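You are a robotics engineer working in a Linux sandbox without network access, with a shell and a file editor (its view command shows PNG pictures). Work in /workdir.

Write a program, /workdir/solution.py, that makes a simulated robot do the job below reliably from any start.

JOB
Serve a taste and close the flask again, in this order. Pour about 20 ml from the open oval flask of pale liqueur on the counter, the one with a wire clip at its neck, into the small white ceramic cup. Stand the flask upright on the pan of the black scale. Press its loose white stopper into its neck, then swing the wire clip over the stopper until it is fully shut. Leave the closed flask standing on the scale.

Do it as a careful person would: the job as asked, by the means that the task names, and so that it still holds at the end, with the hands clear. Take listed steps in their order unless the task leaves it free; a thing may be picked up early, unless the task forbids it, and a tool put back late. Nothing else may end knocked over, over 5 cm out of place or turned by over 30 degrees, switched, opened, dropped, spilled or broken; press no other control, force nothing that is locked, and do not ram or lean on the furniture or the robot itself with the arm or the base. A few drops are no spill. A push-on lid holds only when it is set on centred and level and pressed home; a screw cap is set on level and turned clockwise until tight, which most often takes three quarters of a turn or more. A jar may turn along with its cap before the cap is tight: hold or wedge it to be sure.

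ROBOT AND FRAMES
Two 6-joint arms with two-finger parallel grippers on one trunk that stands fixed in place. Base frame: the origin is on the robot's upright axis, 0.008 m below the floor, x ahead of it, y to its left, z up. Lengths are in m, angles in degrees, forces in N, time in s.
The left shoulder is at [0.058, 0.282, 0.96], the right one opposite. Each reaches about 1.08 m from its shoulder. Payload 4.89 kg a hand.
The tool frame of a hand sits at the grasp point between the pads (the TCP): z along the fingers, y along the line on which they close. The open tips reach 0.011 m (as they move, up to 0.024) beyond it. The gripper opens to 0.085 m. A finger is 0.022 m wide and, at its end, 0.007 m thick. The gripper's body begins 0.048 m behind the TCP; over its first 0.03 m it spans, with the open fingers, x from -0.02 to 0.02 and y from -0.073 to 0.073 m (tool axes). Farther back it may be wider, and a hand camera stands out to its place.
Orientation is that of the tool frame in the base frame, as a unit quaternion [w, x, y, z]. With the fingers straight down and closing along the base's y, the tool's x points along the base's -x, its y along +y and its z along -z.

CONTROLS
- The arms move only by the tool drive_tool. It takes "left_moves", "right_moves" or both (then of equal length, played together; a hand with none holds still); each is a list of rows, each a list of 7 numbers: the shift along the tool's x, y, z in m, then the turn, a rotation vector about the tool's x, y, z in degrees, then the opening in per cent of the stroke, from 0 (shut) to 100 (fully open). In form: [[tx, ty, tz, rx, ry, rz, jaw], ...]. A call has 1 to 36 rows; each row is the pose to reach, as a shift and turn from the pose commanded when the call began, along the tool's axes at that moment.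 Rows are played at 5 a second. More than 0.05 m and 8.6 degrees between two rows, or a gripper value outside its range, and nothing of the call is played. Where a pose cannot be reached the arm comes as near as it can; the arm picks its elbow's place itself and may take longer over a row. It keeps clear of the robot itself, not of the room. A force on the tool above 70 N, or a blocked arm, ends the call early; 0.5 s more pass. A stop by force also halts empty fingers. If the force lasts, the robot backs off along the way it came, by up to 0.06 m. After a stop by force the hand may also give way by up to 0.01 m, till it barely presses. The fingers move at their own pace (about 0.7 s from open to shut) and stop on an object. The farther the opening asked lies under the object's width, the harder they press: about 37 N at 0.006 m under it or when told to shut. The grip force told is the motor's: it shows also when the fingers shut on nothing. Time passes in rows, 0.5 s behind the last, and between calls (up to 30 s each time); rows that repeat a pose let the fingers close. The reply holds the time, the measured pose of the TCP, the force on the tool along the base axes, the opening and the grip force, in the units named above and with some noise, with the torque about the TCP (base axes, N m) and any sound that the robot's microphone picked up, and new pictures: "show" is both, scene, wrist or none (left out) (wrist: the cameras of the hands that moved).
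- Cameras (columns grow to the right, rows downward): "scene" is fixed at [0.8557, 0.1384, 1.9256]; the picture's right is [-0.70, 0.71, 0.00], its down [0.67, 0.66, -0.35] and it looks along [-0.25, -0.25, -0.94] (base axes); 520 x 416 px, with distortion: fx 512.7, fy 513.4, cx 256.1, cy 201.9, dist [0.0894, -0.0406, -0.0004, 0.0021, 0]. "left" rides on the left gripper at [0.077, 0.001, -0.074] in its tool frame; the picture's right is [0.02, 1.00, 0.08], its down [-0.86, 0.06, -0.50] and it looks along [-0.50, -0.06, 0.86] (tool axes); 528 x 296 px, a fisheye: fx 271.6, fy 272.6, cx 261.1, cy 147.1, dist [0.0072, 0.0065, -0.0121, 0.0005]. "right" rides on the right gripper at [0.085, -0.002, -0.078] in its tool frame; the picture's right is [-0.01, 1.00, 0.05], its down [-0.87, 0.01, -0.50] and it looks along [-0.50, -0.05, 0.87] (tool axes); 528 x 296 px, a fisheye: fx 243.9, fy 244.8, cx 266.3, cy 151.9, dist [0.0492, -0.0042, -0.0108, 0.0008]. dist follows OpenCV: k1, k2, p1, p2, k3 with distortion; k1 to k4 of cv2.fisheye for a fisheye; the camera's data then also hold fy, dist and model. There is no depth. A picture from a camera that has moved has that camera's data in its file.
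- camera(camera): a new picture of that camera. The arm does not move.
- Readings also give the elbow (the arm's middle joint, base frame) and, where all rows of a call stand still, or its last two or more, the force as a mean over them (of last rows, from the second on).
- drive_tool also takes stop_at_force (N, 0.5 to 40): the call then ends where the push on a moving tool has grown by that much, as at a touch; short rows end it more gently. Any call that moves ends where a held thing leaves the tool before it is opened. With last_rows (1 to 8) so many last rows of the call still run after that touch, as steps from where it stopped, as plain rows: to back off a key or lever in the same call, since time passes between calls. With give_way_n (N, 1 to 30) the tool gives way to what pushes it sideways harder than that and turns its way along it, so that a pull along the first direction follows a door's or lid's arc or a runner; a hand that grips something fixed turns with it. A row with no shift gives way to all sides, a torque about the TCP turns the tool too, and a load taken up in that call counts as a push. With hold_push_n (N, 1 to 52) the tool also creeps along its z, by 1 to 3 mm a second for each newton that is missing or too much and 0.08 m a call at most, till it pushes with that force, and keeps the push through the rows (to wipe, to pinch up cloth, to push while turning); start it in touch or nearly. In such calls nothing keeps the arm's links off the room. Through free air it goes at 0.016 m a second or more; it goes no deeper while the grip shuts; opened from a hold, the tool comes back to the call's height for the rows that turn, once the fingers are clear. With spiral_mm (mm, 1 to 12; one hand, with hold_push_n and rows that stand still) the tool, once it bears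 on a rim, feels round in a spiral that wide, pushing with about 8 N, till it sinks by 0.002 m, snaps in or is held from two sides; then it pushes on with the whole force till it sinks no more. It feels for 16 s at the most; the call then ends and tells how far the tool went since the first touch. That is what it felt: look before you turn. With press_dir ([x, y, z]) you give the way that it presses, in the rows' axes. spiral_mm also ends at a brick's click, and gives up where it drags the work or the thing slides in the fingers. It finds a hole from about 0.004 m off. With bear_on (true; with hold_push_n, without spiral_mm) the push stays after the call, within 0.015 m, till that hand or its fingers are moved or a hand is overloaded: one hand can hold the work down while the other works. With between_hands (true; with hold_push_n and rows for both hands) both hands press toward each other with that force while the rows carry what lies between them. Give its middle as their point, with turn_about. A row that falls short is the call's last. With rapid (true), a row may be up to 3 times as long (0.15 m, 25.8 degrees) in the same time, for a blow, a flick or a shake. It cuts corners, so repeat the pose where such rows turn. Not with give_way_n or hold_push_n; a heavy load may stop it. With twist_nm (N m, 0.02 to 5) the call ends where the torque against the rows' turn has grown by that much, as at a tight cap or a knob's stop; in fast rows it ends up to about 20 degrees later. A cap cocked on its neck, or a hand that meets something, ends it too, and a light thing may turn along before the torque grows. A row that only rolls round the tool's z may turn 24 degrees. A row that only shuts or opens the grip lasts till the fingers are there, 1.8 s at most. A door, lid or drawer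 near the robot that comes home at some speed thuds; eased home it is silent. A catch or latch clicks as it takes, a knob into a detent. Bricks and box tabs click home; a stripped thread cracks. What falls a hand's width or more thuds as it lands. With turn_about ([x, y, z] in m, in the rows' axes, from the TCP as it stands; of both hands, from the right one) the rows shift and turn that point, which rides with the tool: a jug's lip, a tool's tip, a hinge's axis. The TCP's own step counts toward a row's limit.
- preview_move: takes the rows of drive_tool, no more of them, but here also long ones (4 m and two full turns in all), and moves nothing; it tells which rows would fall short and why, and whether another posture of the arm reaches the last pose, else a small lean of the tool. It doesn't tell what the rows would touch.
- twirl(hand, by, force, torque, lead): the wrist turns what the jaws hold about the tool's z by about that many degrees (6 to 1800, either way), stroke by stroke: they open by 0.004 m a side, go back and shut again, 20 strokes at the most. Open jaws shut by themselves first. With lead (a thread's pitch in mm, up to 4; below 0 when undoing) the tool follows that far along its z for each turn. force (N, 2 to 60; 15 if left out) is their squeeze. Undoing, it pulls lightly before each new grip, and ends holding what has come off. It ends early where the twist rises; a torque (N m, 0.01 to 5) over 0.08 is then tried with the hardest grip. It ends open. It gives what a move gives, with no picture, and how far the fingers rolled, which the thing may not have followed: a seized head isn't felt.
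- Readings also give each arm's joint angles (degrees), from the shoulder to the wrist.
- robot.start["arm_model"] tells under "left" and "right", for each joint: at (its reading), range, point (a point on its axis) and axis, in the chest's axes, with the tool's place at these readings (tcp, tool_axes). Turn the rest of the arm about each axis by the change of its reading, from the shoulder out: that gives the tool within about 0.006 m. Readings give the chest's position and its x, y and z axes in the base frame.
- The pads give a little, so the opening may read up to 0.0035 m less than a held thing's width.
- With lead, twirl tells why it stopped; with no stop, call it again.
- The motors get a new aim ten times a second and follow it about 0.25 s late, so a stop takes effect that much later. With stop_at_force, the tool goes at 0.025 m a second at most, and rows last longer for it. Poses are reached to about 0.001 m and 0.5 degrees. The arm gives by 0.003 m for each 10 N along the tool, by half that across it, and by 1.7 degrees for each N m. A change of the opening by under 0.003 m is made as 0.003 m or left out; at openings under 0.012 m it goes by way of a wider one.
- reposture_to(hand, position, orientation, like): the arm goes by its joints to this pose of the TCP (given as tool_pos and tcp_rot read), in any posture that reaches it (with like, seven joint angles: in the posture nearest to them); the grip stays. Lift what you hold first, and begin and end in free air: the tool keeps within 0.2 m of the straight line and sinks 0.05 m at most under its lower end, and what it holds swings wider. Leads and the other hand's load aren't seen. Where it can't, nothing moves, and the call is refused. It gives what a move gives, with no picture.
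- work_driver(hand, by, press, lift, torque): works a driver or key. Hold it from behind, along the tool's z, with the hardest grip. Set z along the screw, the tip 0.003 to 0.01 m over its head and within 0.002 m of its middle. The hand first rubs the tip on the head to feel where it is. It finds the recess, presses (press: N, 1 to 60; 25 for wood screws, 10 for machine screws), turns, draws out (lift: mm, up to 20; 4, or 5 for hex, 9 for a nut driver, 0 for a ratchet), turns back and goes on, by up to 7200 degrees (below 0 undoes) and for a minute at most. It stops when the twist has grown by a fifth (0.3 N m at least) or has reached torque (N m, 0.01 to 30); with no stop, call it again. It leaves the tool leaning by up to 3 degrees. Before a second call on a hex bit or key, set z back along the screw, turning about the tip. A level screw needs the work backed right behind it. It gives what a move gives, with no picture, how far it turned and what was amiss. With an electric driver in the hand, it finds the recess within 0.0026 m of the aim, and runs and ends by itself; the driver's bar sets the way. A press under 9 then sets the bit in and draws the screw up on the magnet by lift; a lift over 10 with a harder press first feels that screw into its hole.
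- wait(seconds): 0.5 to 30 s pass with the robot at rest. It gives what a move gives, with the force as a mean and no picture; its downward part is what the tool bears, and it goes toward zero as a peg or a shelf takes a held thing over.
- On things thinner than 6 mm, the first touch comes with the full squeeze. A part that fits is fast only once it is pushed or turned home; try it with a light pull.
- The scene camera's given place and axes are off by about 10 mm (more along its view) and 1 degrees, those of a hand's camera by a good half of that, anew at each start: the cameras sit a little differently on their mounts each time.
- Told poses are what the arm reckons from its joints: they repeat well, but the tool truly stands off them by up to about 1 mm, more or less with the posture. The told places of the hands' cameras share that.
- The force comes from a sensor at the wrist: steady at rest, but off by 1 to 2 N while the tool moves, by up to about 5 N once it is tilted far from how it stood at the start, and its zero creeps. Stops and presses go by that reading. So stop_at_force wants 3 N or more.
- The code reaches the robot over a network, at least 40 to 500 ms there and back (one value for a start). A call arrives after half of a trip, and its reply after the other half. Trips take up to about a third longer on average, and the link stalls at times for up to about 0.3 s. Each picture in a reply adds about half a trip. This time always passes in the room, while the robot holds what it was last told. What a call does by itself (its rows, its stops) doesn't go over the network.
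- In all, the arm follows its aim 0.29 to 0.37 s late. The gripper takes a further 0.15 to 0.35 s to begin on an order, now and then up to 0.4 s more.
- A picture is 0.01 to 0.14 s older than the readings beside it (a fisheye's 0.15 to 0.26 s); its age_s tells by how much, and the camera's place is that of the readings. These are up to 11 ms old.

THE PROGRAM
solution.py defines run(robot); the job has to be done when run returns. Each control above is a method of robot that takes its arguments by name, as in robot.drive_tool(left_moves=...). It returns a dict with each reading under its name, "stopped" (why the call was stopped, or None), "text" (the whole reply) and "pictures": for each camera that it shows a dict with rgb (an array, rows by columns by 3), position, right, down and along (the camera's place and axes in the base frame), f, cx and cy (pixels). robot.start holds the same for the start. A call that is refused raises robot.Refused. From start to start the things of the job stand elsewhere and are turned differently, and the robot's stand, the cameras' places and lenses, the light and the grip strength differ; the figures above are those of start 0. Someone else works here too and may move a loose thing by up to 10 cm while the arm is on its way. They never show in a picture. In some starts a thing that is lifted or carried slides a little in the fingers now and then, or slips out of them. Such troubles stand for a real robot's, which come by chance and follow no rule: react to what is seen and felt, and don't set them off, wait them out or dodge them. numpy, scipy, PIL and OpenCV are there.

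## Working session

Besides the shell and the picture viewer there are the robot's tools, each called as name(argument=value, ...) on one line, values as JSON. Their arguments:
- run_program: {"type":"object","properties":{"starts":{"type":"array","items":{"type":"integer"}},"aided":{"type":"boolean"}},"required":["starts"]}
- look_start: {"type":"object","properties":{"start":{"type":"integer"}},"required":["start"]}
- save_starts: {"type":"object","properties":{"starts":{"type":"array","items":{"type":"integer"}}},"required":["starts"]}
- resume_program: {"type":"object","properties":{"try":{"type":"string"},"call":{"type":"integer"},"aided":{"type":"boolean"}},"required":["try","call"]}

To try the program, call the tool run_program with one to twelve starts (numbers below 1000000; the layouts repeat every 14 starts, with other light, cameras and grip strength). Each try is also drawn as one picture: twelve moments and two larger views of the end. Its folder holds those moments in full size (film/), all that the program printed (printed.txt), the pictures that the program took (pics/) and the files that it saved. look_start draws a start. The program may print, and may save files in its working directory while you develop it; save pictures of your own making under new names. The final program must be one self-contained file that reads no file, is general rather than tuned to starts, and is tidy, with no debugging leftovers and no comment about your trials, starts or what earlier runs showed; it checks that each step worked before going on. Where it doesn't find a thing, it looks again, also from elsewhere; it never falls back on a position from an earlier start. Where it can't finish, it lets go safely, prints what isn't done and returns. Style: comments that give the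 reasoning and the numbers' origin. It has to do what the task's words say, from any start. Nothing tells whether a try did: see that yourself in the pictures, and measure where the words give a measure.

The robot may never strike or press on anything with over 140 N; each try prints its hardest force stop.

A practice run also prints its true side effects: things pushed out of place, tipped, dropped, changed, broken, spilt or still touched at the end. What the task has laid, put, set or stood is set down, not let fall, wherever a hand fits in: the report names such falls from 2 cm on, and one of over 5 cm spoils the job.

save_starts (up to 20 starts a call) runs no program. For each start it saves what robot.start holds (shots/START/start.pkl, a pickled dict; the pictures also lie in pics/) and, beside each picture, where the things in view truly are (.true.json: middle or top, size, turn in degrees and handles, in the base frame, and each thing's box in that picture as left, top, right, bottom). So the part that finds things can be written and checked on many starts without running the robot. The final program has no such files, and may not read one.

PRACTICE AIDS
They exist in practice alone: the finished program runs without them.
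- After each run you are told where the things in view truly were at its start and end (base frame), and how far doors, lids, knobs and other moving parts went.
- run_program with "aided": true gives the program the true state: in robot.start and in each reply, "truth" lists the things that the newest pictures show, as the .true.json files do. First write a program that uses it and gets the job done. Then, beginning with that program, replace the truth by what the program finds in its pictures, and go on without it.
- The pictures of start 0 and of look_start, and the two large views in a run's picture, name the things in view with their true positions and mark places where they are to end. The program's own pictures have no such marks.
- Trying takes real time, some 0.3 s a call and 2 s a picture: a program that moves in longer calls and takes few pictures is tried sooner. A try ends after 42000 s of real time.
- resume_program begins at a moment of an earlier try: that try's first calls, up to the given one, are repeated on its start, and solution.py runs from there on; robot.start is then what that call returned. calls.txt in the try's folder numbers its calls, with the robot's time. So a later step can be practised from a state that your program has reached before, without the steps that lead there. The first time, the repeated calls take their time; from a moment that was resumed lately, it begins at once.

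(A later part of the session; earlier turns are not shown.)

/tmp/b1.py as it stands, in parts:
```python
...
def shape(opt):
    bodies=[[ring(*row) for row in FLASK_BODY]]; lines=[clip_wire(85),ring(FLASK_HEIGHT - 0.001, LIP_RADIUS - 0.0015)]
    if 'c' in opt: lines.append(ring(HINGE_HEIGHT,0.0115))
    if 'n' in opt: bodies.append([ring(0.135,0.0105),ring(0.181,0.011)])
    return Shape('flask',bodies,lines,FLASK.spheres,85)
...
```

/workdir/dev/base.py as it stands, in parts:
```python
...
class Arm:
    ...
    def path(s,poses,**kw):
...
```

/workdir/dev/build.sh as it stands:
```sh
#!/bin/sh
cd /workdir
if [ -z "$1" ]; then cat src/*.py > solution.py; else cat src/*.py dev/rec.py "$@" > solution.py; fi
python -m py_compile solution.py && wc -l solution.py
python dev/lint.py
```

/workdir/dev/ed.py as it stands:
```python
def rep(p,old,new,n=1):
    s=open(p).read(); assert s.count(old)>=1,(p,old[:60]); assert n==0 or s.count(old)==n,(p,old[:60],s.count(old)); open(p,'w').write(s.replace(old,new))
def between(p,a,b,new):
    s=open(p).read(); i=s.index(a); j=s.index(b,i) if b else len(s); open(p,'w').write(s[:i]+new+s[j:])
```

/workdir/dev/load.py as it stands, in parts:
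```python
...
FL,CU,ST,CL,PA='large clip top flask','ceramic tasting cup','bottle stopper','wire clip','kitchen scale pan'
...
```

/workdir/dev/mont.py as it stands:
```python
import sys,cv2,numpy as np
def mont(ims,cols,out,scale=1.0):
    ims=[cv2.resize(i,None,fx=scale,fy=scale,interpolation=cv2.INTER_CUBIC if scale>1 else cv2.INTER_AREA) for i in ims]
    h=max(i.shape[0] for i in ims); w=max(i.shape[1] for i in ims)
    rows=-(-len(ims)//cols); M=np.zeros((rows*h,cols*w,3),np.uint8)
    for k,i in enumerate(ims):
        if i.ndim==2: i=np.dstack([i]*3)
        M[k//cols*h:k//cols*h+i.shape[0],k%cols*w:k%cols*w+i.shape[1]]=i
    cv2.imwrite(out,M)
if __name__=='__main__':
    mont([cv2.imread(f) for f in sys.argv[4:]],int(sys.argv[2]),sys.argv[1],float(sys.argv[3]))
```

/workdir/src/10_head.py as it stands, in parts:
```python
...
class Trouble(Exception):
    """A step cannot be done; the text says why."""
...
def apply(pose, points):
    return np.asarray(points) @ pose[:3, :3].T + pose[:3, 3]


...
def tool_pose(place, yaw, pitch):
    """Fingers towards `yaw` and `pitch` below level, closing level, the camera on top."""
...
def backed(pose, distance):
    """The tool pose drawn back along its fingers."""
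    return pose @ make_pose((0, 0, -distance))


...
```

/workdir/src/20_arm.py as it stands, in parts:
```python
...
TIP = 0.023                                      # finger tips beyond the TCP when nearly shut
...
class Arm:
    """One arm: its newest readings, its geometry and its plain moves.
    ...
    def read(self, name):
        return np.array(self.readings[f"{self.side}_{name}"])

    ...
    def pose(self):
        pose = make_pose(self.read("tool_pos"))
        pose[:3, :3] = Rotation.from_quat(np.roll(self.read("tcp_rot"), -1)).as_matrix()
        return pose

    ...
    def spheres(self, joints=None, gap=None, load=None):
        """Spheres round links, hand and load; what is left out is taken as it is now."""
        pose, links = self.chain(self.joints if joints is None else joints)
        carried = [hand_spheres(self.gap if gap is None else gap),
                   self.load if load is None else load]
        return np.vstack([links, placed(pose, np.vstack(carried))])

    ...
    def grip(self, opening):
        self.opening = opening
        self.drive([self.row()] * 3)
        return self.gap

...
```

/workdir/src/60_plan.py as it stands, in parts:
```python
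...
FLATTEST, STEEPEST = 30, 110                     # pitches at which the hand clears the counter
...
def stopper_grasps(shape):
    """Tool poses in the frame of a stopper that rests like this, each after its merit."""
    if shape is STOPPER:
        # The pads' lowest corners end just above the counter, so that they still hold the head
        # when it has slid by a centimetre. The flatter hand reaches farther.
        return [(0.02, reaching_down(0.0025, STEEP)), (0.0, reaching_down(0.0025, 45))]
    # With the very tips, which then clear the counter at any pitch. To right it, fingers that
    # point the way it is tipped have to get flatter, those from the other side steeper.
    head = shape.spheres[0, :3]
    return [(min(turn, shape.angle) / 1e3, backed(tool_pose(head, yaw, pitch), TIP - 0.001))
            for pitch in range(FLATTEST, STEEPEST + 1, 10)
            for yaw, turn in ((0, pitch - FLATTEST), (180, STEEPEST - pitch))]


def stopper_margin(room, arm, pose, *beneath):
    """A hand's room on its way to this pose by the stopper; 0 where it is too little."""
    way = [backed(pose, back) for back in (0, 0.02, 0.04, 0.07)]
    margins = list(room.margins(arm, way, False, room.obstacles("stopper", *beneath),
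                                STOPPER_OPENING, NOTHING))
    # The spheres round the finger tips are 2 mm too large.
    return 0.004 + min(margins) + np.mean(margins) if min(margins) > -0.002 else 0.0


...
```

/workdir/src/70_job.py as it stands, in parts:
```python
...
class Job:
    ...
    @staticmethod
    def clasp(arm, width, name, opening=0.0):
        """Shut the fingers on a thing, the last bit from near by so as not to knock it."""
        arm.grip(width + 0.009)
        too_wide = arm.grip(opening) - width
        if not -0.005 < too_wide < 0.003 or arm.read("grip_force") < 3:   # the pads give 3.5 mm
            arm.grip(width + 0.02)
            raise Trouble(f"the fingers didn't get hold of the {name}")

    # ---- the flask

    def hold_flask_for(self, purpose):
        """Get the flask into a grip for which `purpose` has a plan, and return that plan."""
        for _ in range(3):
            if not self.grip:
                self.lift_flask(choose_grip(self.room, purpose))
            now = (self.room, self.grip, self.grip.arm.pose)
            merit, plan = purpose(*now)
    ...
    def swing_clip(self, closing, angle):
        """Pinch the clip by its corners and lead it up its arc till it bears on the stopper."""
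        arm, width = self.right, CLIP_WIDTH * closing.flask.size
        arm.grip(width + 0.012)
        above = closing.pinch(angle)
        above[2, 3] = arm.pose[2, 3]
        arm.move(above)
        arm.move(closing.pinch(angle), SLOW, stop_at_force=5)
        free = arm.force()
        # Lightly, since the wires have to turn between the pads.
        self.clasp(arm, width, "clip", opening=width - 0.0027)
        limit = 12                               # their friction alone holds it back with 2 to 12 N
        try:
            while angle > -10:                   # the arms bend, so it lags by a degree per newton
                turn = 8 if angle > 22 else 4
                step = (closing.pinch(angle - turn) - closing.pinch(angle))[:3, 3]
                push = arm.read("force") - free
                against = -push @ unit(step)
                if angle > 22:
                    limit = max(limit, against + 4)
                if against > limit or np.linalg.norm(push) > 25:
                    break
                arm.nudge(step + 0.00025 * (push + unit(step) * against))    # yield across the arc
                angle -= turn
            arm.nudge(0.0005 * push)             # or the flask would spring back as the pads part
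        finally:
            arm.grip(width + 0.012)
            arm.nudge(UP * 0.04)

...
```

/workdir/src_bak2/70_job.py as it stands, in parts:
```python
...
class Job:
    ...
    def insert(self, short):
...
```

View /workdir/runs/044_start76/film.png

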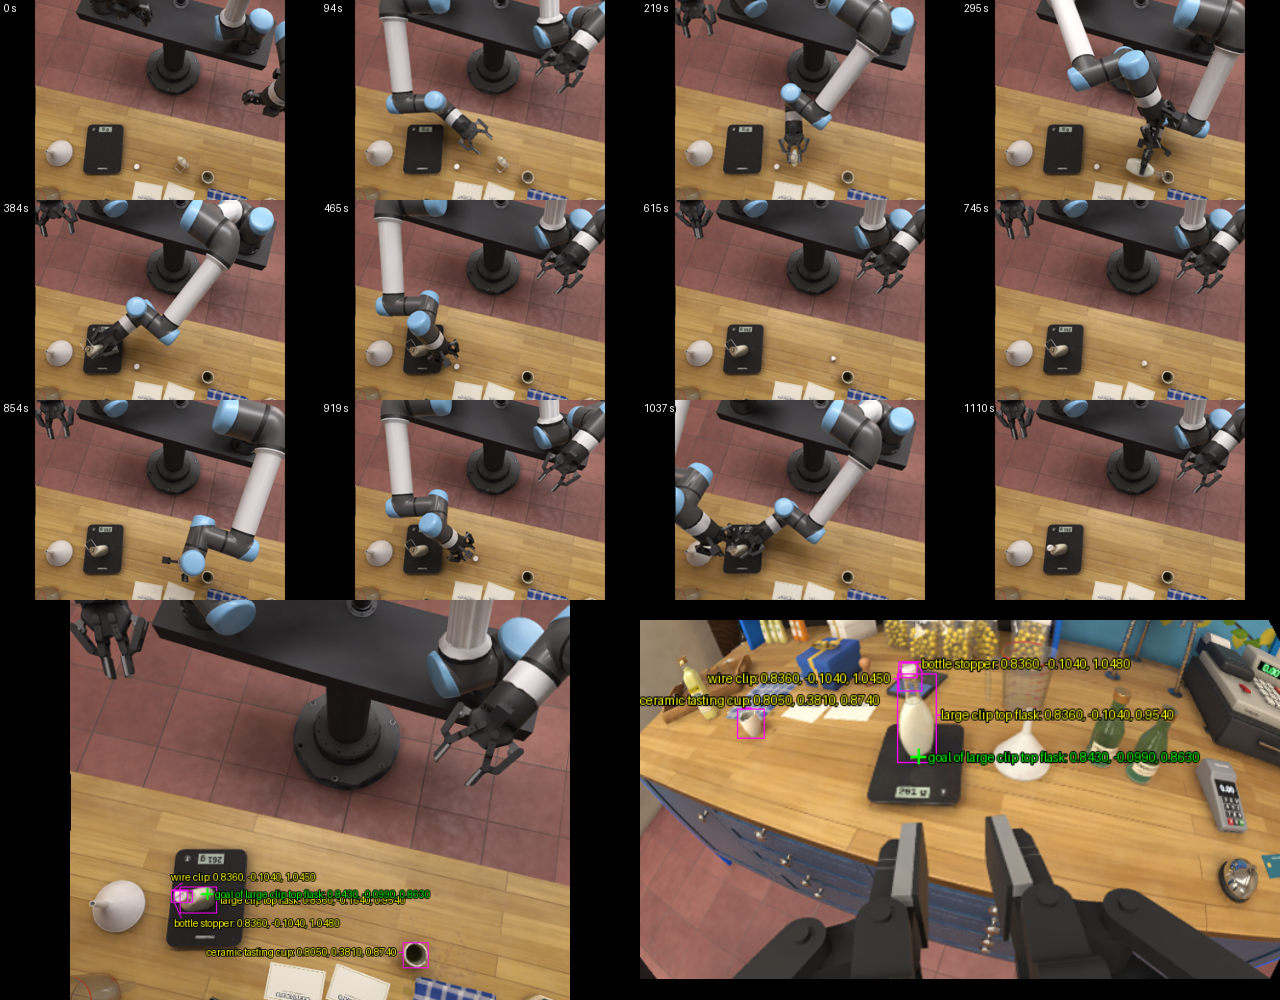

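```bash
cd /workdir && export OMP_NUM_THREADS=1; cat dev/x_lie.py; python - <<'EOF'
import sys; sys.path.insert(0,'dev')
from load import *
for d in sorted(glob.glob('runs/032_*'))+sorted(glob.glob('runs/030_*'))+sorted(glob.glob('runs/029_*'))+['runs/044_start76']:
    if not os.path.exists(d+'/log.pkl'): continue
    log=pickle.load(open(d+'/log.pkl','rb')); T={}; o=[]
    for k,(n,kw,r,st) in enumerate(log):
        if 'clasp' in st and 'take_stopper' in st and list(kw.values())[0][0][6]==0:
            s=list(kw)[0][:-6]; a=Arm(None,s,r); c=apply(np.linalg.inv(a.pose),T[ST]['centre'])
            o.append('%d: tilt %d p%.0f in-hand %s gap %.1f>%.1f'%(k,T[ST]['tilt'],math.degrees(math.atan2(-a.pose[2,2],a.pose[2,0])),np.round(c*1000),a.gap*1000,log[k+1][2][s+'_finger_gap']*1000))
        T.update({t['name']:t for t in r.get('truth') or []})
    print(d[-11:],*o,sep='\n   ')
EOF
grep -h " lie " runs/03[02]_*/debug.txt runs/029_*/debug.txt runs/044_start76/debug.txt | awk '{print $3"/"$9}' | sort | uniq -c
```

```text
_DROPS=[0.035]
_p=Job.hold_stopper_upright
def _h(job):
    _p(job)
    if _DROPS:
        room,arm=job.room,job.right; rng=np.random.default_rng(int(room.counter*1e6)); _DROPS.pop()
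        arm.move(arm.pose@make_pose(rotation=(rng.uniform(-12,12),rng.uniform(-15,15),rng.uniform(-25,25))))
        arm.drive([arm.row((0,0,0)),[0,0,0,0,0,0,33],[0,0,0,0,0,0,33],[0,0,0,0,0,0,33]]); arm.nudge(UP*0.05)
        raise Trouble('test drop')
Job.hold_stopper_upright=_h
_run=run
def run(robot): _main(robot,_run)
032_start58
   262: tilt 0 p60 in-hand [-6. -1. 20.] gap 22.9>22.9
   298: tilt 180 p110 in-hand [ 1. -0. 19.] gap 23.2>23.2
   321: tilt 90 p110 in-hand [-3. -2. 24.] gap 22.9>22.9
   344: tilt 0 p60 in-hand [-5. -1. 20.] gap 23.5>23.5
032_start61
   222: tilt 0 p60 in-hand [-5. -1. 19.] gap 23.7>23.7
   258: tilt 180 p110 in-hand [ 1.  0. 18.] gap 23.1>23.1
   282: tilt 90 p90 in-hand [-2. -1. 23.] gap 23.7>23.7
   306: tilt 0 p60 in-hand [-5. -0. 19.] gap 23.1>23.1
032_start62
   256: tilt 0 p61 in-hand [-6. -1. 19.] gap 22.8>22.8
   293: tilt 180 p110 in-hand [-1. -1. 19.] gap 23.5>23.5
   320: tilt 90 p70 in-hand [-3.  0. 21.] gap 22.8>22.8
   346: tilt 52 p70 in-hand [-3. -1. 24.] gap 23.1>23.1
   370: tilt 0 p60 in-hand [-6. -0. 19.] gap 23.5>23.5
032_start64
   224: tilt 0 p60 in-hand [-4. -2. 19.] gap 23.7>23.7
   265: tilt 180 p110 in-hand [ 1. -1. 18.] gap 22.7>22.7
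   290: tilt 90 p80 in-hand [-3. -1. 21.] gap 23.0>23.0
   314: tilt 49 p80 in-hand [-3. -1. 25.] gap 23.7>23.7
   338: tilt 0 p60 in-hand [-5. -1. 18.] gap 23.0>23.0
032_start67
032_start69
   217: tilt 0 p60 in-hand [-5. -1. 20.] gap 23.2>23.2
   254: tilt 180 p110 in-hand [ 1.  0. 19.] gap 23.2>23.2
   279: tilt 90 p90 in-hand [-2. -1. 23.] gap 22.7>22.7
   304: tilt 0 p60 in-hand [-6. -0. 19.] gap 22.7>22.7
030_start43
   129: tilt 0 p60 in-hand [-8. -1. 20.] gap 23.2>23.2
   166: tilt 180 p110 in-hand [ 1. -1. 20.] gap 23.2>23.2
   190: tilt 90 p110 in-hand [-3. -1. 24.] gap 23.2>23.2
   214: tilt 0 p60 in-hand [-8. -1. 19.] gap 23.2>23.2
030_start44
030_start46
030_start47
   131: tilt 0 p60 in-hand [-7. -1. 19.] gap 23.7>23.7
   173: tilt 180 p110 in-hand [ 0.  0. 19.] gap 23.1>23.1
   201: tilt 90 p80 in-hand [-3. -1. 23.] gap 22.9>22.9
   228: tilt 52 p70 in-hand [-3. -2. 25.] gap 22.9>22.9
   255: tilt 0 p60 in-hand [-6. -1. 18.] gap 23.1>23.1
   294: tilt 180 p110 in-hand [ 0. -1. 19.] gap 23.7>23.7
030_start48
029_start40
029_start41
029_start43
029_start44
044_start76
   176: tilt 0 p60 in-hand [-6.  0. 19.] gap 22.8>22.8
   210: tilt 90 p80 in-hand [-3.  0. 23.] gap 23.2>20.7
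   254: tilt 90 p40 in-hand [-1.  1. 22.] gap 0.0>44.5
   299: tilt 49 p90 in-hand [-1. -0. 24.] gap 23.2>23.2
   323: tilt 0 p60 in-hand [-6. -1. 19.] gap 23.6>23.6
     40 0/0
     10 180/180
      7 49/49
      2 49/52
      2 49/90
     13 90/90
```

```bash
cd /workdir && export OMP_NUM_THREADS=1; python - <<'EOF'
import sys; sys.path.insert(0,'dev')
from ed import *
A,T,P,J='src/20_arm.py','src/40_things.py','src/60_plan.py','src/70_job.py'
between(J,"    def clasp(arm","    # ---- the flask",'''    def clasp(arm, width, name, openings=(0.0,)):
        """Shut the fingers on a thing, to the first of these openings at which they press on it."""
        for opening in openings:
            arm.grip(width + 0.009)              # the last bit from near by, so as not to knock it
            too_wide = arm.grip(opening) - width
            if -0.005 < too_wide < 0.003 and arm.read("grip_force") > 3:     # the pads give 3.5 mm
                return
        arm.grip(width + 0.02)
        raise Trouble(f"the fingers didn't get hold of the {name}")

''')
rep(J,'''self.clasp(arm, width, "clip", opening=width - 0.0027)''','''self.clasp(arm, width, "clip", width - np.array([0.0027, 0.0036, 0.0045]))''')
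between(P,"    # With the very tips, which","def stopper_margin",'''    # The tips reach 3 mm past the head's middle, unless the head lies flat on the counter. To right
    # it, fingers that point the way it is tipped have to get flatter, the others steeper.
    head, back = shape.spheres[0, :3], TIP - (0.001 if shape.angle == 180 else 0.004)
    return [(min(turn, shape.angle) / 1e3, backed(tool_pose(head, yaw, pitch), back))
            for pitch in range(FLATTEST, STEEPEST + 1, 10)
            for yaw, turn in ((0, pitch - FLATTEST), (180, STEEPEST - pitch))]


''')
EOF
cat dev/x_move.py; dev/build.sh dev/x_move.py dev/x_lie.py
```

```text
_c0=Room.confirm; _seen=[]
def _c1(self,name,views):
    _seen.append(name); rng=np.random.default_rng(int(self.counter*1e6)+len(_seen))
    if (name,_seen.count(name)) in(('flask',2),('cup',1),('stopper',1)):
        t=self.things[name]; self.things[name]=t.at(shifted(t.pose,heading(rng.uniform(0,360))*rng.uniform(0.03,0.1)))
    return _c0(self,name,views)
Room.confirm=_c1
1941 solution.py
0 long lines
```

run_program(starts=[78,87,88,89,90,91,92,93], aided=true)

```text
start 78: the program ran to its end; ended at 1141 s after 391 calls; force stops 0; side effects: none; picture: runs/045_start78/film.png
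truly, at the start (base frame, m): large clip top flask middle [0.741, 0.13, 0.949], turned 17.0 degrees; ceramic tasting cup middle [0.763, 0.278, 0.887], turned -180.0 degrees; kitchen scale pan top [0.891, -0.091, 0.876], turned -80.0 degrees; wire clip middle [0.748, 0.105, 1.016], turned to 85.0 degrees (shut 0.0, open 85.0)
truly, at the end (base frame, m): large clip top flask middle [0.89, -0.091, 0.967], turned -33.0 degrees; ceramic tasting cup middle [0.763, 0.278, 0.887], turned -180.0 degrees; kitchen scale pan top [0.891, -0.091, 0.876], turned -80.0 degrees; wire clip middle [0.89, -0.091, 1.058], turned to 0.0 degrees (shut 0.0, open 85.0)
truly, parts that move: wire clip turns from 0 (shut) to 85 (open) degrees: 85 at the start, 0 to 85 on the way, 0 at the end; top base unit drawer slides from 0 (shut) to 475 (open) mm: 0 at the start, 0 to 0 on the way, 0 at the end; kitchen scale tare button slides from 0 (shut) to 2 (open) mm: -0 at the start, -0 to -0 on the way, -0 at the end; second top base unit drawer slides from 0 (shut) to 475 (open) mm: 0 at the start, 0 to 0 on the way, 0 at the end; second base unit drawer slides from 0 (shut) to 475 (open) mm: 0 at the start, 0 to 0 on the way, 0 at the end
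Trouble: the flask is not where it was.
Trouble: the cup is not where it was.
Trouble: the stopper is not where it was.
Trouble: test drop.
The stopper has slipped out of the fingers.
Done: the cup holds about 22 ml, and the closed flask is on the scale.

start 87: the program ran to its end; ended at 1003 s after 409 calls; force stops 0; side effects: none; picture: runs/045_start87/film.png
truly, at the start (base frame, m): large clip top flask middle [0.867, -0.015, 0.948], turned -28.0 degrees; ceramic tasting cup middle [0.877, 0.185, 0.886], turned -133.0 degrees; kitchen scale pan top [0.868, -0.3, 0.875], turned -84.0 degrees; wire clip middle [0.855, -0.038, 1.015], turned to 85.0 degrees (shut 0.0, open 85.0)
truly, at the end (base frame, m): large clip top flask middle [0.831, -0.279, 0.966], turned -42.0 degrees; ceramic tasting cup middle [0.877, 0.185, 0.886], turned -133.0 degrees; kitchen scale pan top [0.868, -0.3, 0.875], turned -84.0 degrees; wire clip middle [0.831, -0.279, 1.057], turned to 0.0 degrees (shut 0.0, open 85.0); bottle stopper middle [0.831, -0.279, 1.059], turned 170.0 degrees; kitchen scale tare button middle [0.77, -0.366, 0.876], slid to -0.0 (shut 0.0, open 0.002)
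truly, parts that move: wire clip turns from 0 (shut) to 85 (open) degrees: 85 at the start, -0 to 85 on the way, 0 at the end; top base unit drawer slides from 0 (shut) to 475 (open) mm: 0 at the start, 0 to 0 on the way, 0 at the end; kitchen scale tare button slides from 0 (shut) to 2 (open) mm: -0 at the start, -0 to -0 on the way, -0 at the end; second base unit drawer slides from 0 (shut) to 475 (open) mm: 0 at the start, 0 to 0 on the way, 0 at the end; second top base unit drawer slides from 0 (shut) to 475 (open) mm: 0 at the start, 0 to 0 on the way, 0 at the end
Trouble: the flask is not where it was.
Trouble: the cup is not where it was.
Trouble: the stopper is not where it was.
Trouble: test drop.
The stopper has slipped out of the fingers.
Done: the cup holds about 22 ml, and the closed flask is on the scale.

start 88: the program ran to its end; ended at 2031 s after 876 calls; force stops 0; side effects: none; picture: runs/045_start88/film.png
truly, at the start (base frame, m): large clip top flask middle [0.856, -0.079, 0.941], turned 95.0 degrees; ceramic tasting cup middle [0.735, 0.159, 0.879], turned -97.0 degrees; kitchen scale pan top [0.825, -0.227, 0.868], turned -105.0 degrees; wire clip middle [0.882, -0.077, 1.008], turned to 85.0 degrees (shut 0.0, open 85.0); kitchen scale tare button middle [0.71, -0.252, 0.869], slid to -0.0 (shut 0.0, open 0.002); kitchen scale middle [0.807, -0.222, 0.859], turned -105.0 degrees; bottle stopper middle [0.745, -0.026, 0.859], turned -67.0 degrees
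truly, at the end (base frame, m): large clip top flask middle [0.826, -0.226, 0.959], turned 142.0 degrees; ceramic tasting cup middle [0.735, 0.159, 0.879], turned -97.0 degrees; kitchen scale pan top [0.825, -0.227, 0.868], turned -105.0 degrees; wire clip middle [0.826, -0.226, 1.05], turned to 0.0 degrees (shut 0.0, open 85.0); bottle stopper middle [0.826, -0.226, 1.053], turned -155.0 degrees; kitchen scale tare button middle [0.71, -0.252, 0.869], slid to -0.0 (shut 0.0, open 0.002)
truly, parts that move: wire clip turns from 0 (shut) to 85 (open) degrees: 85 at the start, -0 to 85 on the way, 0 at the end; kitchen scale tare button slides from 0 (shut) to 2 (open) mm: -0 at the start, -0 to -0 on the way, -0 at the end; top base unit drawer slides from 0 (shut) to 475 (open) mm: 0 at the start, 0 to 0 on the way, 0 at the end; second base unit drawer slides from 0 (shut) to 475 (open) mm: 0 at the start, 0 to 0 on the way, 0 at the end
Trouble: the flask is not where it was.
Trouble: the cup is not where it was.
Trouble: the flask can't be gripped as needed.
Trouble: the flask can't be gripped as needed.
Trouble: the flask can't be gripped as needed.
Trouble: the flask can't be gripped as needed.
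Trouble: the flask can't be gripped as needed.
Trouble: the stopper is not where it was.
Trouble: test drop.
The stopper has slipped out of the fingers.
Done: the cup holds about 20 ml, and the closed flask is on the scale.

start 89: the program ran to its end; ended at 929 s after 353 calls; force stops 0; side effects: none; picture: runs/045_start89/film.png
truly, at the start (base frame, m): large clip top flask middle [0.746, 0.111, 0.948], turned 113.0 degrees; ceramic tasting cup middle [0.712, 0.303, 0.886], turned 45.0 degrees; kitchen scale pan top [0.886, -0.159, 0.875], turned -70.0 degrees; wire clip middle [0.77, 0.121, 1.015], turned to 85.0 degrees (shut 0.0, open 85.0)
truly, at the end (base frame, m): large clip top flask middle [0.86, -0.142, 0.966], turned 144.0 degrees; ceramic tasting cup middle [0.712, 0.303, 0.886], turned 45.0 degrees; kitchen scale pan top [0.886, -0.159, 0.875], turned -70.0 degrees; wire clip middle [0.86, -0.142, 1.057], turned to 0.0 degrees (shut 0.0, open 85.0); bottle stopper middle [0.86, -0.142, 1.06], turned 31.0 degrees
truly, parts that move: wire clip turns from 0 (shut) to 85 (open) degrees: 85 at the start, -0 to 85 on the way, 0 at the end; top base unit drawer slides from 0 (shut) to 475 (open) mm: 0 at the start, 0 to 0 on the way, 0 at the end; kitchen scale tare button slides from 0 (shut) to 2 (open) mm: -0 at the start, -0 to -0 on the way, -0 at the end; second base unit drawer slides from 0 (shut) to 475 (open) mm: 0 at the start, 0 to 0 on the way, 0 at the end
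Trouble: the flask is not where it was.
Trouble: the cup is not where it was.
Trouble: the stopper is not where it was.
Trouble: test drop.
The stopper has slipped out of the fingers.
Done: the cup holds about 21 ml, and the closed flask is on the scale.

start 90: the program ran to its end; ended at 1362 s after 461 calls; force stops 0; side effects: none; picture: runs/045_start90/film.png
truly, at the start (base frame, m): large clip top flask middle [0.778, 0.259, 0.936], turned 66.0 degrees; ceramic tasting cup middle [0.805, 0.381, 0.874], turned -30.0 degrees; kitchen scale pan top [0.843, -0.099, 0.863], turned -73.0 degrees; wire clip middle [0.802, 0.249, 1.003], turned to 85.0 degrees (shut 0.0, open 85.0); screw cap middle [0.829, 0.654, 1.06], turned -47.0 degrees
truly, at the end (base frame, m): large clip top flask middle [0.841, -0.103, 0.954], turned -36.0 degrees; ceramic tasting cup middle [0.805, 0.381, 0.874], turned -30.0 degrees; kitchen scale pan top [0.843, -0.099, 0.863], turned -73.0 degrees; wire clip middle [0.841, -0.103, 1.045], turned to 0.0 degrees (shut 0.0, open 85.0); bottle stopper middle [0.841, -0.103, 1.048], turned 86.0 degrees
truly, parts that move: wire clip turns from 0 (shut) to 85 (open) degrees: 85 at the start, -0 to 85 on the way, 0 at the end; top base unit drawer slides from 0 (shut) to 475 (open) mm: 0 at the start, 0 to 0 on the way, 0 at the end; kitchen scale tare button slides from 0 (shut) to 2 (open) mm: -0 at the start, -0 to -0 on the way, -0 at the end; second top base unit drawer slides from 0 (shut) to 475 (open) mm: 0 at the start, 0 to 0 on the way, 0 at the end; second base unit drawer slides from 0 (shut) to 475 (open) mm: 0 at the start, 0 to 0 on the way, 0 at the end
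Trouble: the flask is not where it was.
Trouble: the cup is not where it was.
Trouble: the stopper is not where it was.
Trouble: test drop.
The stopper has slipped out of the fingers.
Done: the cup holds about 20 ml, and the closed flask is on the scale.

start 91: the program ran to its end; ended at 1825 s after 860 calls; force stops 0; side effects: none; picture: runs/045_start91/film.png
truly, at the start (base frame, m): large clip top flask middle [0.67, 0.141, 0.947], turned -82.0 degrees; ceramic tasting cup middle [0.683, 0.26, 0.885], turned 57.0 degrees; kitchen scale pan top [0.874, -0.194, 0.874], turned -74.0 degrees; wire clip middle [0.644, 0.138, 1.014], turned to 85.0 degrees (shut 0.0, open 85.0)
truly, at the end (base frame, m): large clip top flask middle [0.885, -0.16, 0.965], turned 158.0 degrees; ceramic tasting cup middle [0.683, 0.26, 0.885], turned 57.0 degrees; kitchen scale pan top [0.874, -0.194, 0.874], turned -74.0 degrees; wire clip middle [0.886, -0.157, 1.055], turned to 5.6 degrees (shut 0.0, open 85.0)
truly, parts that move: wire clip turns from 0 (shut) to 85 (open) degrees: 85 at the start, 3.5 to 85 on the way, 5.6 at the end; top base unit drawer slides from 0 (shut) to 475 (open) mm: 0 at the start, 0 to 0 on the way, 0 at the end; kitchen scale tare button slides from 0 (shut) to 2 (open) mm: -0 at the start, -0 to -0 on the way, -0 at the end; second base unit drawer slides from 0 (shut) to 475 (open) mm: 0 at the start, 0 to 0 on the way, 0 at the end; second top base unit drawer slides from 0 (shut) to 475 (open) mm: 0 at the start, 0 to 0 on the way, 0 at the end; second second base unit drawer slides from 0 (shut) to 475 (open) mm: 0 at the start, 0 to 0 on the way, 0 at the end
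Trouble: the flask is not where it was.
Trouble: the cup is not where it was.
Trouble: the stopper is not where it was.
Trouble: test drop.
The stopper has slipped out of the fingers.
Trouble: the clip didn't click shut.
Trouble: the clip didn't click shut.
Trouble: the clip didn't click shut.
Trouble: the clip didn't click shut.
Trouble: the clip didn't click shut.
Trouble: the clip didn't click shut.
Trouble: the clip didn't click shut.
Trouble: the clip didn't click shut.
Not done: shutting the clip, leaving the closed flask.

start 92: the program ran to its end; ended at 1102 s after 426 calls; force stops 0; side effects: none; picture: runs/045_start92/film.png
truly, at the start (base frame, m): large clip top flask middle [0.741, 0.129, 0.949], turned 17.0 degrees; ceramic tasting cup middle [0.763, 0.278, 0.887], turned -180.0 degrees; kitchen scale pan top [0.891, -0.091, 0.876], turned -80.0 degrees; wire clip middle [0.748, 0.105, 1.016], turned to 85.0 degrees (shut 0.0, open 85.0)
truly, at the end (base frame, m): large clip top flask middle [0.888, -0.094, 0.967], turned -30.0 degrees; ceramic tasting cup middle [0.763, 0.278, 0.887], turned -180.0 degrees; kitchen scale pan top [0.891, -0.091, 0.876], turned -80.0 degrees; wire clip middle [0.888, -0.094, 1.058], turned to 0.0 degrees (shut 0.0, open 85.0)
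truly, parts that move: wire clip turns from 0 (shut) to 85 (open) degrees: 85 at the start, -0 to 85 on the way, 0 at the end; top base unit drawer slides from 0 (shut) to 475 (open) mm: 0 at the start, 0 to 0 on the way, 0 at the end; kitchen scale tare button slides from 0 (shut) to 2 (open) mm: -0 at the start, -0 to -0 on the way, -0 at the end; second top base unit drawer slides from 0 (shut) to 475 (open) mm: 0 at the start, 0 to 0 on the way, 0 at the end; second base unit drawer slides from 0 (shut) to 475 (open) mm: 0 at the start, 0 to 0 on the way, 0 at the end; second second base unit drawer slides from 0 (shut) to 475 (open) mm: 0 at the start, 0 to 0 on the way, 0 at the end
Trouble: the flask is not where it was.
Trouble: the cup is not where it was.
Trouble: the stopper is not where it was.
Trouble: test drop.
The stopper has slipped out of the fingers.
Trouble: the stopper is not where it was.
Done: the cup holds about 22 ml, and the closed flask is on the scale.

start 93: the program ran to its end; ended at 1117 s after 468 calls; force stops 0; side effects: none; picture: runs/045_start93/film.png
truly, at the start (base frame, m): large clip top flask middle [0.775, -0.03, 0.951], turned -138.0 degrees; ceramic tasting cup middle [0.765, 0.093, 0.889], turned 79.0 degrees; kitchen scale pan top [0.852, -0.265, 0.878], turned -80.0 degrees; wire clip middle [0.758, -0.011, 1.018], turned to 85.0 degrees (shut 0.0, open 85.0); kitchen scale tare button middle [0.759, -0.337, 0.879], slid to -0.0 (shut 0.0, open 0.002)
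truly, at the end (base frame, m): large clip top flask middle [0.844, -0.254, 0.969], turned 144.0 degrees; ceramic tasting cup middle [0.765, 0.093, 0.889], turned 79.0 degrees; kitchen scale pan top [0.852, -0.265, 0.878], turned -80.0 degrees; wire clip middle [0.844, -0.254, 1.06], turned to 0.0 degrees (shut 0.0, open 85.0); bottle stopper middle [0.844, -0.254, 1.062], turned -121.0 degrees; kitchen scale tare button middle [0.759, -0.337, 0.879], slid to -0.0 (shut 0.0, open 0.002)
truly, parts that move: wire clip turns from 0 (shut) to 85 (open) degrees: 85 at the start, -0 to 85 on the way, 0 at the end; kitchen scale tare button slides from 0 (shut) to 2 (open) mm: -0 at the start, -0 to -0 on the way, -0 at the end; top base unit drawer slides from 0 (shut) to 475 (open) mm: 0 at the start, 0 to 0 on the way, 0 at the end; second base unit drawer slides from 0 (shut) to 475 (open) mm: 0 at the start, 0 to 0 on the way, 0 at the end; second top base unit drawer slides from 0 (shut) to 475 (open) mm: 0 at the start, 0 to 0 on the way, 0 at the end; second second base unit drawer slides from 0 (shut) to 475 (open) mm: 0 at the start, 0 to 0 on the way, 0 at the end
Trouble: the flask is not where it was.
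Trouble: the cup is not where it was.
Trouble: the stopper is not where it was.
Trouble: test drop.
The stopper has slipped out of the fingers.
Trouble: a move of the right hand ended early (stopped in row 7 (right hand): the held thing left the tool; the commanded pose is now the measured one).
The stopper has slipped out of the fingers.
Done: the cup holds about 20 ml, and the closed flask is on the scale.
```

```bash
cd /workdir; export OMP_NUM_THREADS=1; python dev/t_press2.py runs/045_* | cut -c1-200; python dev/t_press2.py -v runs/045_start91 | head -36| cut -c1-200; sed -n '/STEP shut_clip/,$p' runs/045_start91/debug.txt | head -24 | cut -c1-150
```

```text
045_start87 376 push R[ -0.4 -40.3  28. ] yawR 0.9 gap 21.6  =>  L yaw 2.4 gap 22.8 | F[ -1 -33   0] tq[-0.44  0.05  0.06] fl yaw 2 tilt 1 clip -0.0* click
045_start91 418 pull R[ -0.3 -19.7  35.2] yawR 1.5 gap 21.6  =>  L yaw -1.0 gap 30.4 | F[ -2 -49  -1] tq[-1.05 -0.    0.12] fl yaw 1 tilt 15 clip 3.5 NO
045_start91 477 pull R[  0.6 -20.   32.6] yawR 1.7 gap 21.6  =>  L yaw -0.4 gap 30.1 | F[  0 -48   0] tq[-1.04  0.04  0.02] fl yaw 0 tilt 14 clip 3.6 NO
045_start91 536 pull R[  1.3 -21.3  31. ] yawR 3.0 gap 21.6  =>  L yaw 2.8 gap 30.4 | F[  3 -46   2] tq[-1.01 -0.07 -0.09] fl yaw 0 tilt 16 clip 3.6 NO
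045_start91 594 pull R[  1.6 -20.8  29.5] yawR 3.4 gap 21.6  =>  L yaw 1.5 gap 29.5 | F[  1 -45   0] tq[-0.74  0.07 -0.09] fl yaw -1 tilt 14 clip 3.9 NO
045_start91 651 pull R[  1.3 -19.6  27. ] yawR 1.9 gap 21.6  =>  L yaw 0.0 gap 24.5 | F[ -1 -40   1] tq[-0.64  0.07 -0.01] fl yaw -1 tilt 4 clip 4.2 NO
045_start91 706 pull R[  0.2 -19.9  25.7] yawR -2.2 gap 21.6  =>  L yaw -5.7 gap 30.1 | F[ -2 -42  -1] tq[-0.65 -0.04  0.2 ] fl yaw 1 tilt 15 clip 4.3 NO
045_start91 763 pull R[  1.  -19.8  23.4] yawR -1.7 gap 21.6  =>  L yaw -3.9 gap 30.1 | F[ -2 -40   2] tq[-0.63  0.09  0.09] fl yaw -1 tilt 15 clip 4.3 NO
045_start91 820 pull R[  1.1 -19.4  21.8] yawR 0.1 gap 21.6  =>  L yaw -3.0 gap 30.8 | F[ -1 -41   1] tq[-0.33  0.02  0.06] fl yaw 0 tilt 15 clip 4.3 NO
045_start92 401 push R[  1.  -39.9  26.5] yawR 1.0 gap 21.6  =>  L yaw 2.1 gap 22.4 | F[ -1 -21   0] tq[-0.36  0.1   0.11] fl yaw 2 tilt 0 clip -0.0* click
045_start93 440 pull R[ -0.4 -21.2  35.3] yawR 0.1 gap 21.2  =>  L yaw -1.1 gap 22.7 | F[ -2 -21   4] tq[-0.51  0.1  -0.08] fl yaw -2 tilt 0 clip -0.0* click
418 pull R[ -0.3 -19.7  35.2] yawR 1.5 gap 21.6 | L yaw 1.9 gap 22.9 | F[0 0 0] tq[0. 0. 0.] fl yaw 0 tilt 0 clip 5.6
421 pull R[ 0.6 -6.2 34.1] yawR 0.9 gap 21.6 | L yaw 1.5 gap 22.9 | F[ 0 -8  0] tq[-0.04 -0.05 -0.07] fl yaw 0 tilt 0 clip 5.3
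423 pull R[ 0.6 -6.4 34.2] yawR 0.2 gap 21.6 | L yaw 1.3 gap 22.9 | F[  0 -14   0] tq[-0.14  0.03 -0.15] fl yaw 0 tilt 0 clip 5.0
425 pull R[ 0.8 -5.4 34.3] yawR -0.2 gap 21.6 | L yaw 0.8 gap 22.9 | F[ -1 -20   0] tq[-0.35  0.03 -0.09] fl yaw 0 tilt 1 clip 4.7
427 pull R[ 0.8 -5.2 34.6] yawR -0.5 gap 21.6 | L yaw 0.5 gap 22.9 | F[ -3 -26   0] tq[-0.52 -0.   -0.05] fl yaw -1 tilt 1 clip 4.4
429 pull R[ 0.7 -4.6 34.6] yawR -0.4 gap 21.6 | L yaw 0.2 gap 22.9 | F[ -4 -33   0] tq[-0.6  -0.03  0.01] fl yaw 0 tilt 1 clip 4.2
431 pull R[ 1.  -3.8 34.8] yawR -0.4 gap 21.6 | L yaw -0.1 gap 23.2 | F[ -4 -39   0] tq[-0.75  0.    0.02] fl yaw 0 tilt 1 clip 3.9
433 pull R[ 0.7 -3.3 34.2] yawR -0.1 gap 21.6 | L yaw -0.7 gap 23.9 | F[ -3 -45   0] tq[-0.79  0.06  0.01] fl yaw 0 tilt 3 clip 3.6
435 pull R[ 1.  -1.7 35.4] yawR 0.6 gap 21.6 | L yaw -0.9 gap 28.1 | F[ -1 -47  -1] tq[-0.86  0.09  0.04] fl yaw 1 tilt 11 clip 3.6
437 pull R[ 1.  -0.3 34.5] yawR 0.6 gap 21.6 | L yaw -1.0 gap 30.4 | F[ -2 -49  -1] tq[-1.05 -0.    0.12] fl yaw 1 tilt 15 clip 3.5
439 pull R[ 1.  -1.4 34.6] yawR 1.6 gap 21.6 | L yaw -0.2 gap 30.4 | F[ -1 -37   1] tq[-0.71 -0.02  0.09] fl yaw 2 tilt 16 clip 4.0
441 pull R[ 0.6 -2.8 34.8] yawR 2.2 gap 21.6 | L yaw 0.4 gap 27.2 | F[ -1 -26   0] tq[-0.63 -0.03  0.08] fl yaw 2 tilt 10 clip 4.4
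443 pull R[ 0.8 -4.1 34.6] yawR 2.3 gap 21.6 | L yaw 0.8 gap 23.6 | F[ -2 -18   2] tq[-0.31  0.07  0.  ] fl yaw 2 tilt 3 clip 4.8
445 pull R[ 1.3 -5.3 34.7] yawR 2.2 gap 21.6 | L yaw 1.2 gap 22.9 | F[ 0 -5  0] tq[-0.11  0.01  0.07] fl yaw 3 tilt 2 clip 5.4
477 pull R[  0.6 -20.   32.6] yawR 1.7 gap 21.6 | L yaw 2.5 gap 22.9 | F[0 0 0] tq[0. 0. 0.] fl yaw 0 tilt 1 clip 5.6
480 pull R[ 1.  -7.3 33.3] yawR 1.2 gap 21.6 | L yaw 2.3 gap 22.9 | F[ 0 -8 -1] tq[-0.1  -0.12 -0.06] fl yaw 0 tilt 1 clip 5.3
482 pull R[ 1.  -6.2 33.3] yawR 0.8 gap 21.6 | L yaw 2.1 gap 22.9 | F[  0 -13   2] tq[-0.28 -0.15 -0.08] fl yaw 0 tilt 0 clip 5.1
484 pull R[ 1.3 -6.2 33.6] yawR 0.2 gap 21.6 | L yaw 1.9 gap 22.9 | F[  0 -19   1] tq[-0.33  0.05 -0.09] fl yaw 0 tilt 1 clip 4.8
486 pull R[ 0.9 -5.9 33.8] yawR -0.0 gap 21.6 | L yaw 1.2 gap 22.9 | F[ -1 -25   2] tq[-0.46 -0.17 -0.02] fl yaw 0 tilt 1 clip 4.5
488 pull R[ 1.5 -4.8 33.7] yawR -0.3 gap 21.6 | L yaw 1.0 gap 22.9 | F[ -2 -30   1] tq[-0.66  0.02 -0.02] fl yaw 0 tilt 1 clip 4.3
490 pull R[ 1.1 -4.3 33.8] yawR -0.2 gap 21.6 | L yaw 0.6 gap 23.2 | F[ -2 -37   1] tq[-0.79 -0.02 -0.03] fl yaw 0 tilt 1 clip 4.1
492 pull R[ 0.8 -4.5 32.9] yawR -0.1 gap 21.6 | L yaw 0.1 gap 23.6 | F[ -1 -43   2] tq[-0.86  0.03 -0.03] fl yaw 0 tilt 1 clip 3.9
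494 pull R[ 1.1 -4.1 33.6] yawR 0.1 gap 21.6 | L yaw -0.3 gap 25.2 | F[ -1 -47   1] tq[-0.98 -0.08  0.09] fl yaw 0 tilt 5 clip 3.8
496 pull R[ 1.  -1.  34.5] yawR 0.1 gap 22.0 | L yaw -0.4 gap 30.1 | F[  0 -48   0] tq[-1.04  0.04  0.02] fl yaw 0 tilt 14 clip 3.6
498 pull R[ 1.1 -1.7 35.1] yawR 0.8 gap 22.0 | L yaw 0.5 gap 30.1 | F[  0 -35   1] tq[-0.73 -0.02  0.04] fl yaw 1 tilt 15 clip 4.0
500 pull R[ 1.1 -2.7 34.7] yawR 0.6 gap 22.0 | L yaw 0.8 gap 26.8 | F[  0 -26   2] tq[-0.45 -0.    0.06] fl yaw 1 tilt 10 clip 4.5
502 pull R[ 0.7 -4.4 34.3] yawR 0.8 gap 22.0 | L yaw 1.4 gap 24.5 | F[  1 -14   4] tq[-0.38 -0.01  0.01] fl yaw 1 tilt 5 clip 5.0
504 pull R[ 1.  -6.5 33.9] yawR 1.1 gap 21.6 | L yaw 2.3 gap 22.9 | F[ 1 -5  3] tq[-0.01  0.    0.06] fl yaw 1 tilt 2 clip 5.4
536 pull R[  1.3 -21.3  31. ] yawR 3.0 gap 21.6 | L yaw 5.3 gap 22.9 | F[0 0 0] tq[0. 0. 0.] fl yaw 0 tilt 0 clip 5.6
539 pull R[-0.  -8.5 31.1] yawR 3.4 gap 21.6 | L yaw 5.0 gap 22.9 | F[ 0 -7  0] tq[-0.31 -0.13 -0.08] fl yaw 0 tilt 0 clip 5.3
541 pull R[ 0.3 -7.6 31.2] yawR 2.7 gap 21.6 | L yaw 5.0 gap 22.9 | F[  0 -13   2] tq[-0.32 -0.12 -0.16] fl yaw 0 tilt 0 clip 5.1
543 pull R[-0.1 -7.2 31.1] yawR 1.6 gap 21.6 | L yaw 4.4 gap 22.9 | F[  1 -18   2] tq[-0.38 -0.07 -0.26] fl yaw 0 tilt 1 clip 4.8
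545 pull R[ 0.3 -7.1 31.1] yawR 1.0 gap 21.6 | L yaw 4.4 gap 22.9 | F[  1 -23   2] tq[-0.62 -0.06 -0.18] fl yaw 0 tilt 1 clip 4.5
547 pull R[ 0.  -6.9 31.5] yawR 0.4 gap 21.6 | L yaw 3.7 gap 22.9 | F[  1 -30   1] tq[-0.76 -0.14 -0.08] fl yaw 0 tilt 1 clip 4.2
549 pull R[ 0.5 -6.4 31.6] yawR -0.1 gap 21.6 | L yaw 3.3 gap 23.2 | F[  0 -35   2] tq[-0.9  -0.12 -0.02] fl yaw 0 tilt 1 clip 4.0
551 pull R[ 0.5 -5.  30.8] yawR -0.1 gap 21.6 | L yaw 2.9 gap 23.9 | F[  1 -41   1] tq[-1.03 -0.12 -0.06] fl yaw 0 tilt 3 clip 3.7
365 STEP shut_clip
365 STEP stand
368 clip 85 85.0 sup 0.32 err [-0.7 -0.1 -1. ] tilt 0.0/0 yaw -0.2
371 confirm flask sup 0.36 moved 0.0 0.1 err [-0.8 -0.1 -1. ] tilt 0.0/0 yaw -0.1
375 flask_held flask sup 0.42 moved 0.9 0.0 err [-0.9 -0.  -1. ] tilt 0.0/0 yaw -0.1
405 clip 7 5.6 sup 0.36 err [-0.9 -0.7 -1. ] tilt 0.0/0 yaw 2.1
410 confirm flask sup 0.34 moved 0.3 0.5 err [-0.6 -0.9 -1. ] tilt 0.0/0 yaw 1.6
414 flask_held flask sup 0.25 moved 1.4 0.2 err [-1.2 -1.1 -1. ] tilt 0.0/0 yaw 1.4
455 clip 5 5.6 sup 0.31 err [-1.1 -1.2 -1.9] tilt 0.0/0 yaw 0.4
455 shut_clip RAISED Trouble("the clip didn't click shut")
455 STEP recover
461 STEP shut_clip
461 STEP stand
465 clip 7 5.6 sup 0.35 err [-0.8 -1.1 -1.9] tilt 0.0/0 yaw 2.3
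469 confirm flask sup 0.31 moved 0.2 0.8 err [-0.9 -1.3 -1.9] tilt 0.0/0 yaw 1.5
473 flask_held flask sup 0.23 moved 1.3 1.1 err [-0.5 -1.4 -1.9] tilt 0.0/1 yaw 1.5
514 clip 6 5.6 sup 0.30 err [-0.2 -0.7 -2.8] tilt 0.0/0 yaw 5.0
514 shut_clip RAISED Trouble("the clip didn't click shut")
514 STEP recover
520 STEP shut_clip
520 STEP stand
524 clip 6 5.6 sup 0.31 err [ 0.2 -0.3 -2.8] tilt 0.0/0 yaw 6.0
528 confirm flask sup 0.29 moved 0.1 0.8 err [ 0.1 -0.3 -2.8] tilt 0.0/0 yaw 5.2
532 flask_held flask sup 0.30 moved 0.2 2.1 err [ 0.1 -0.1 -2.8] tilt 0.0/0 yaw 3.1
```

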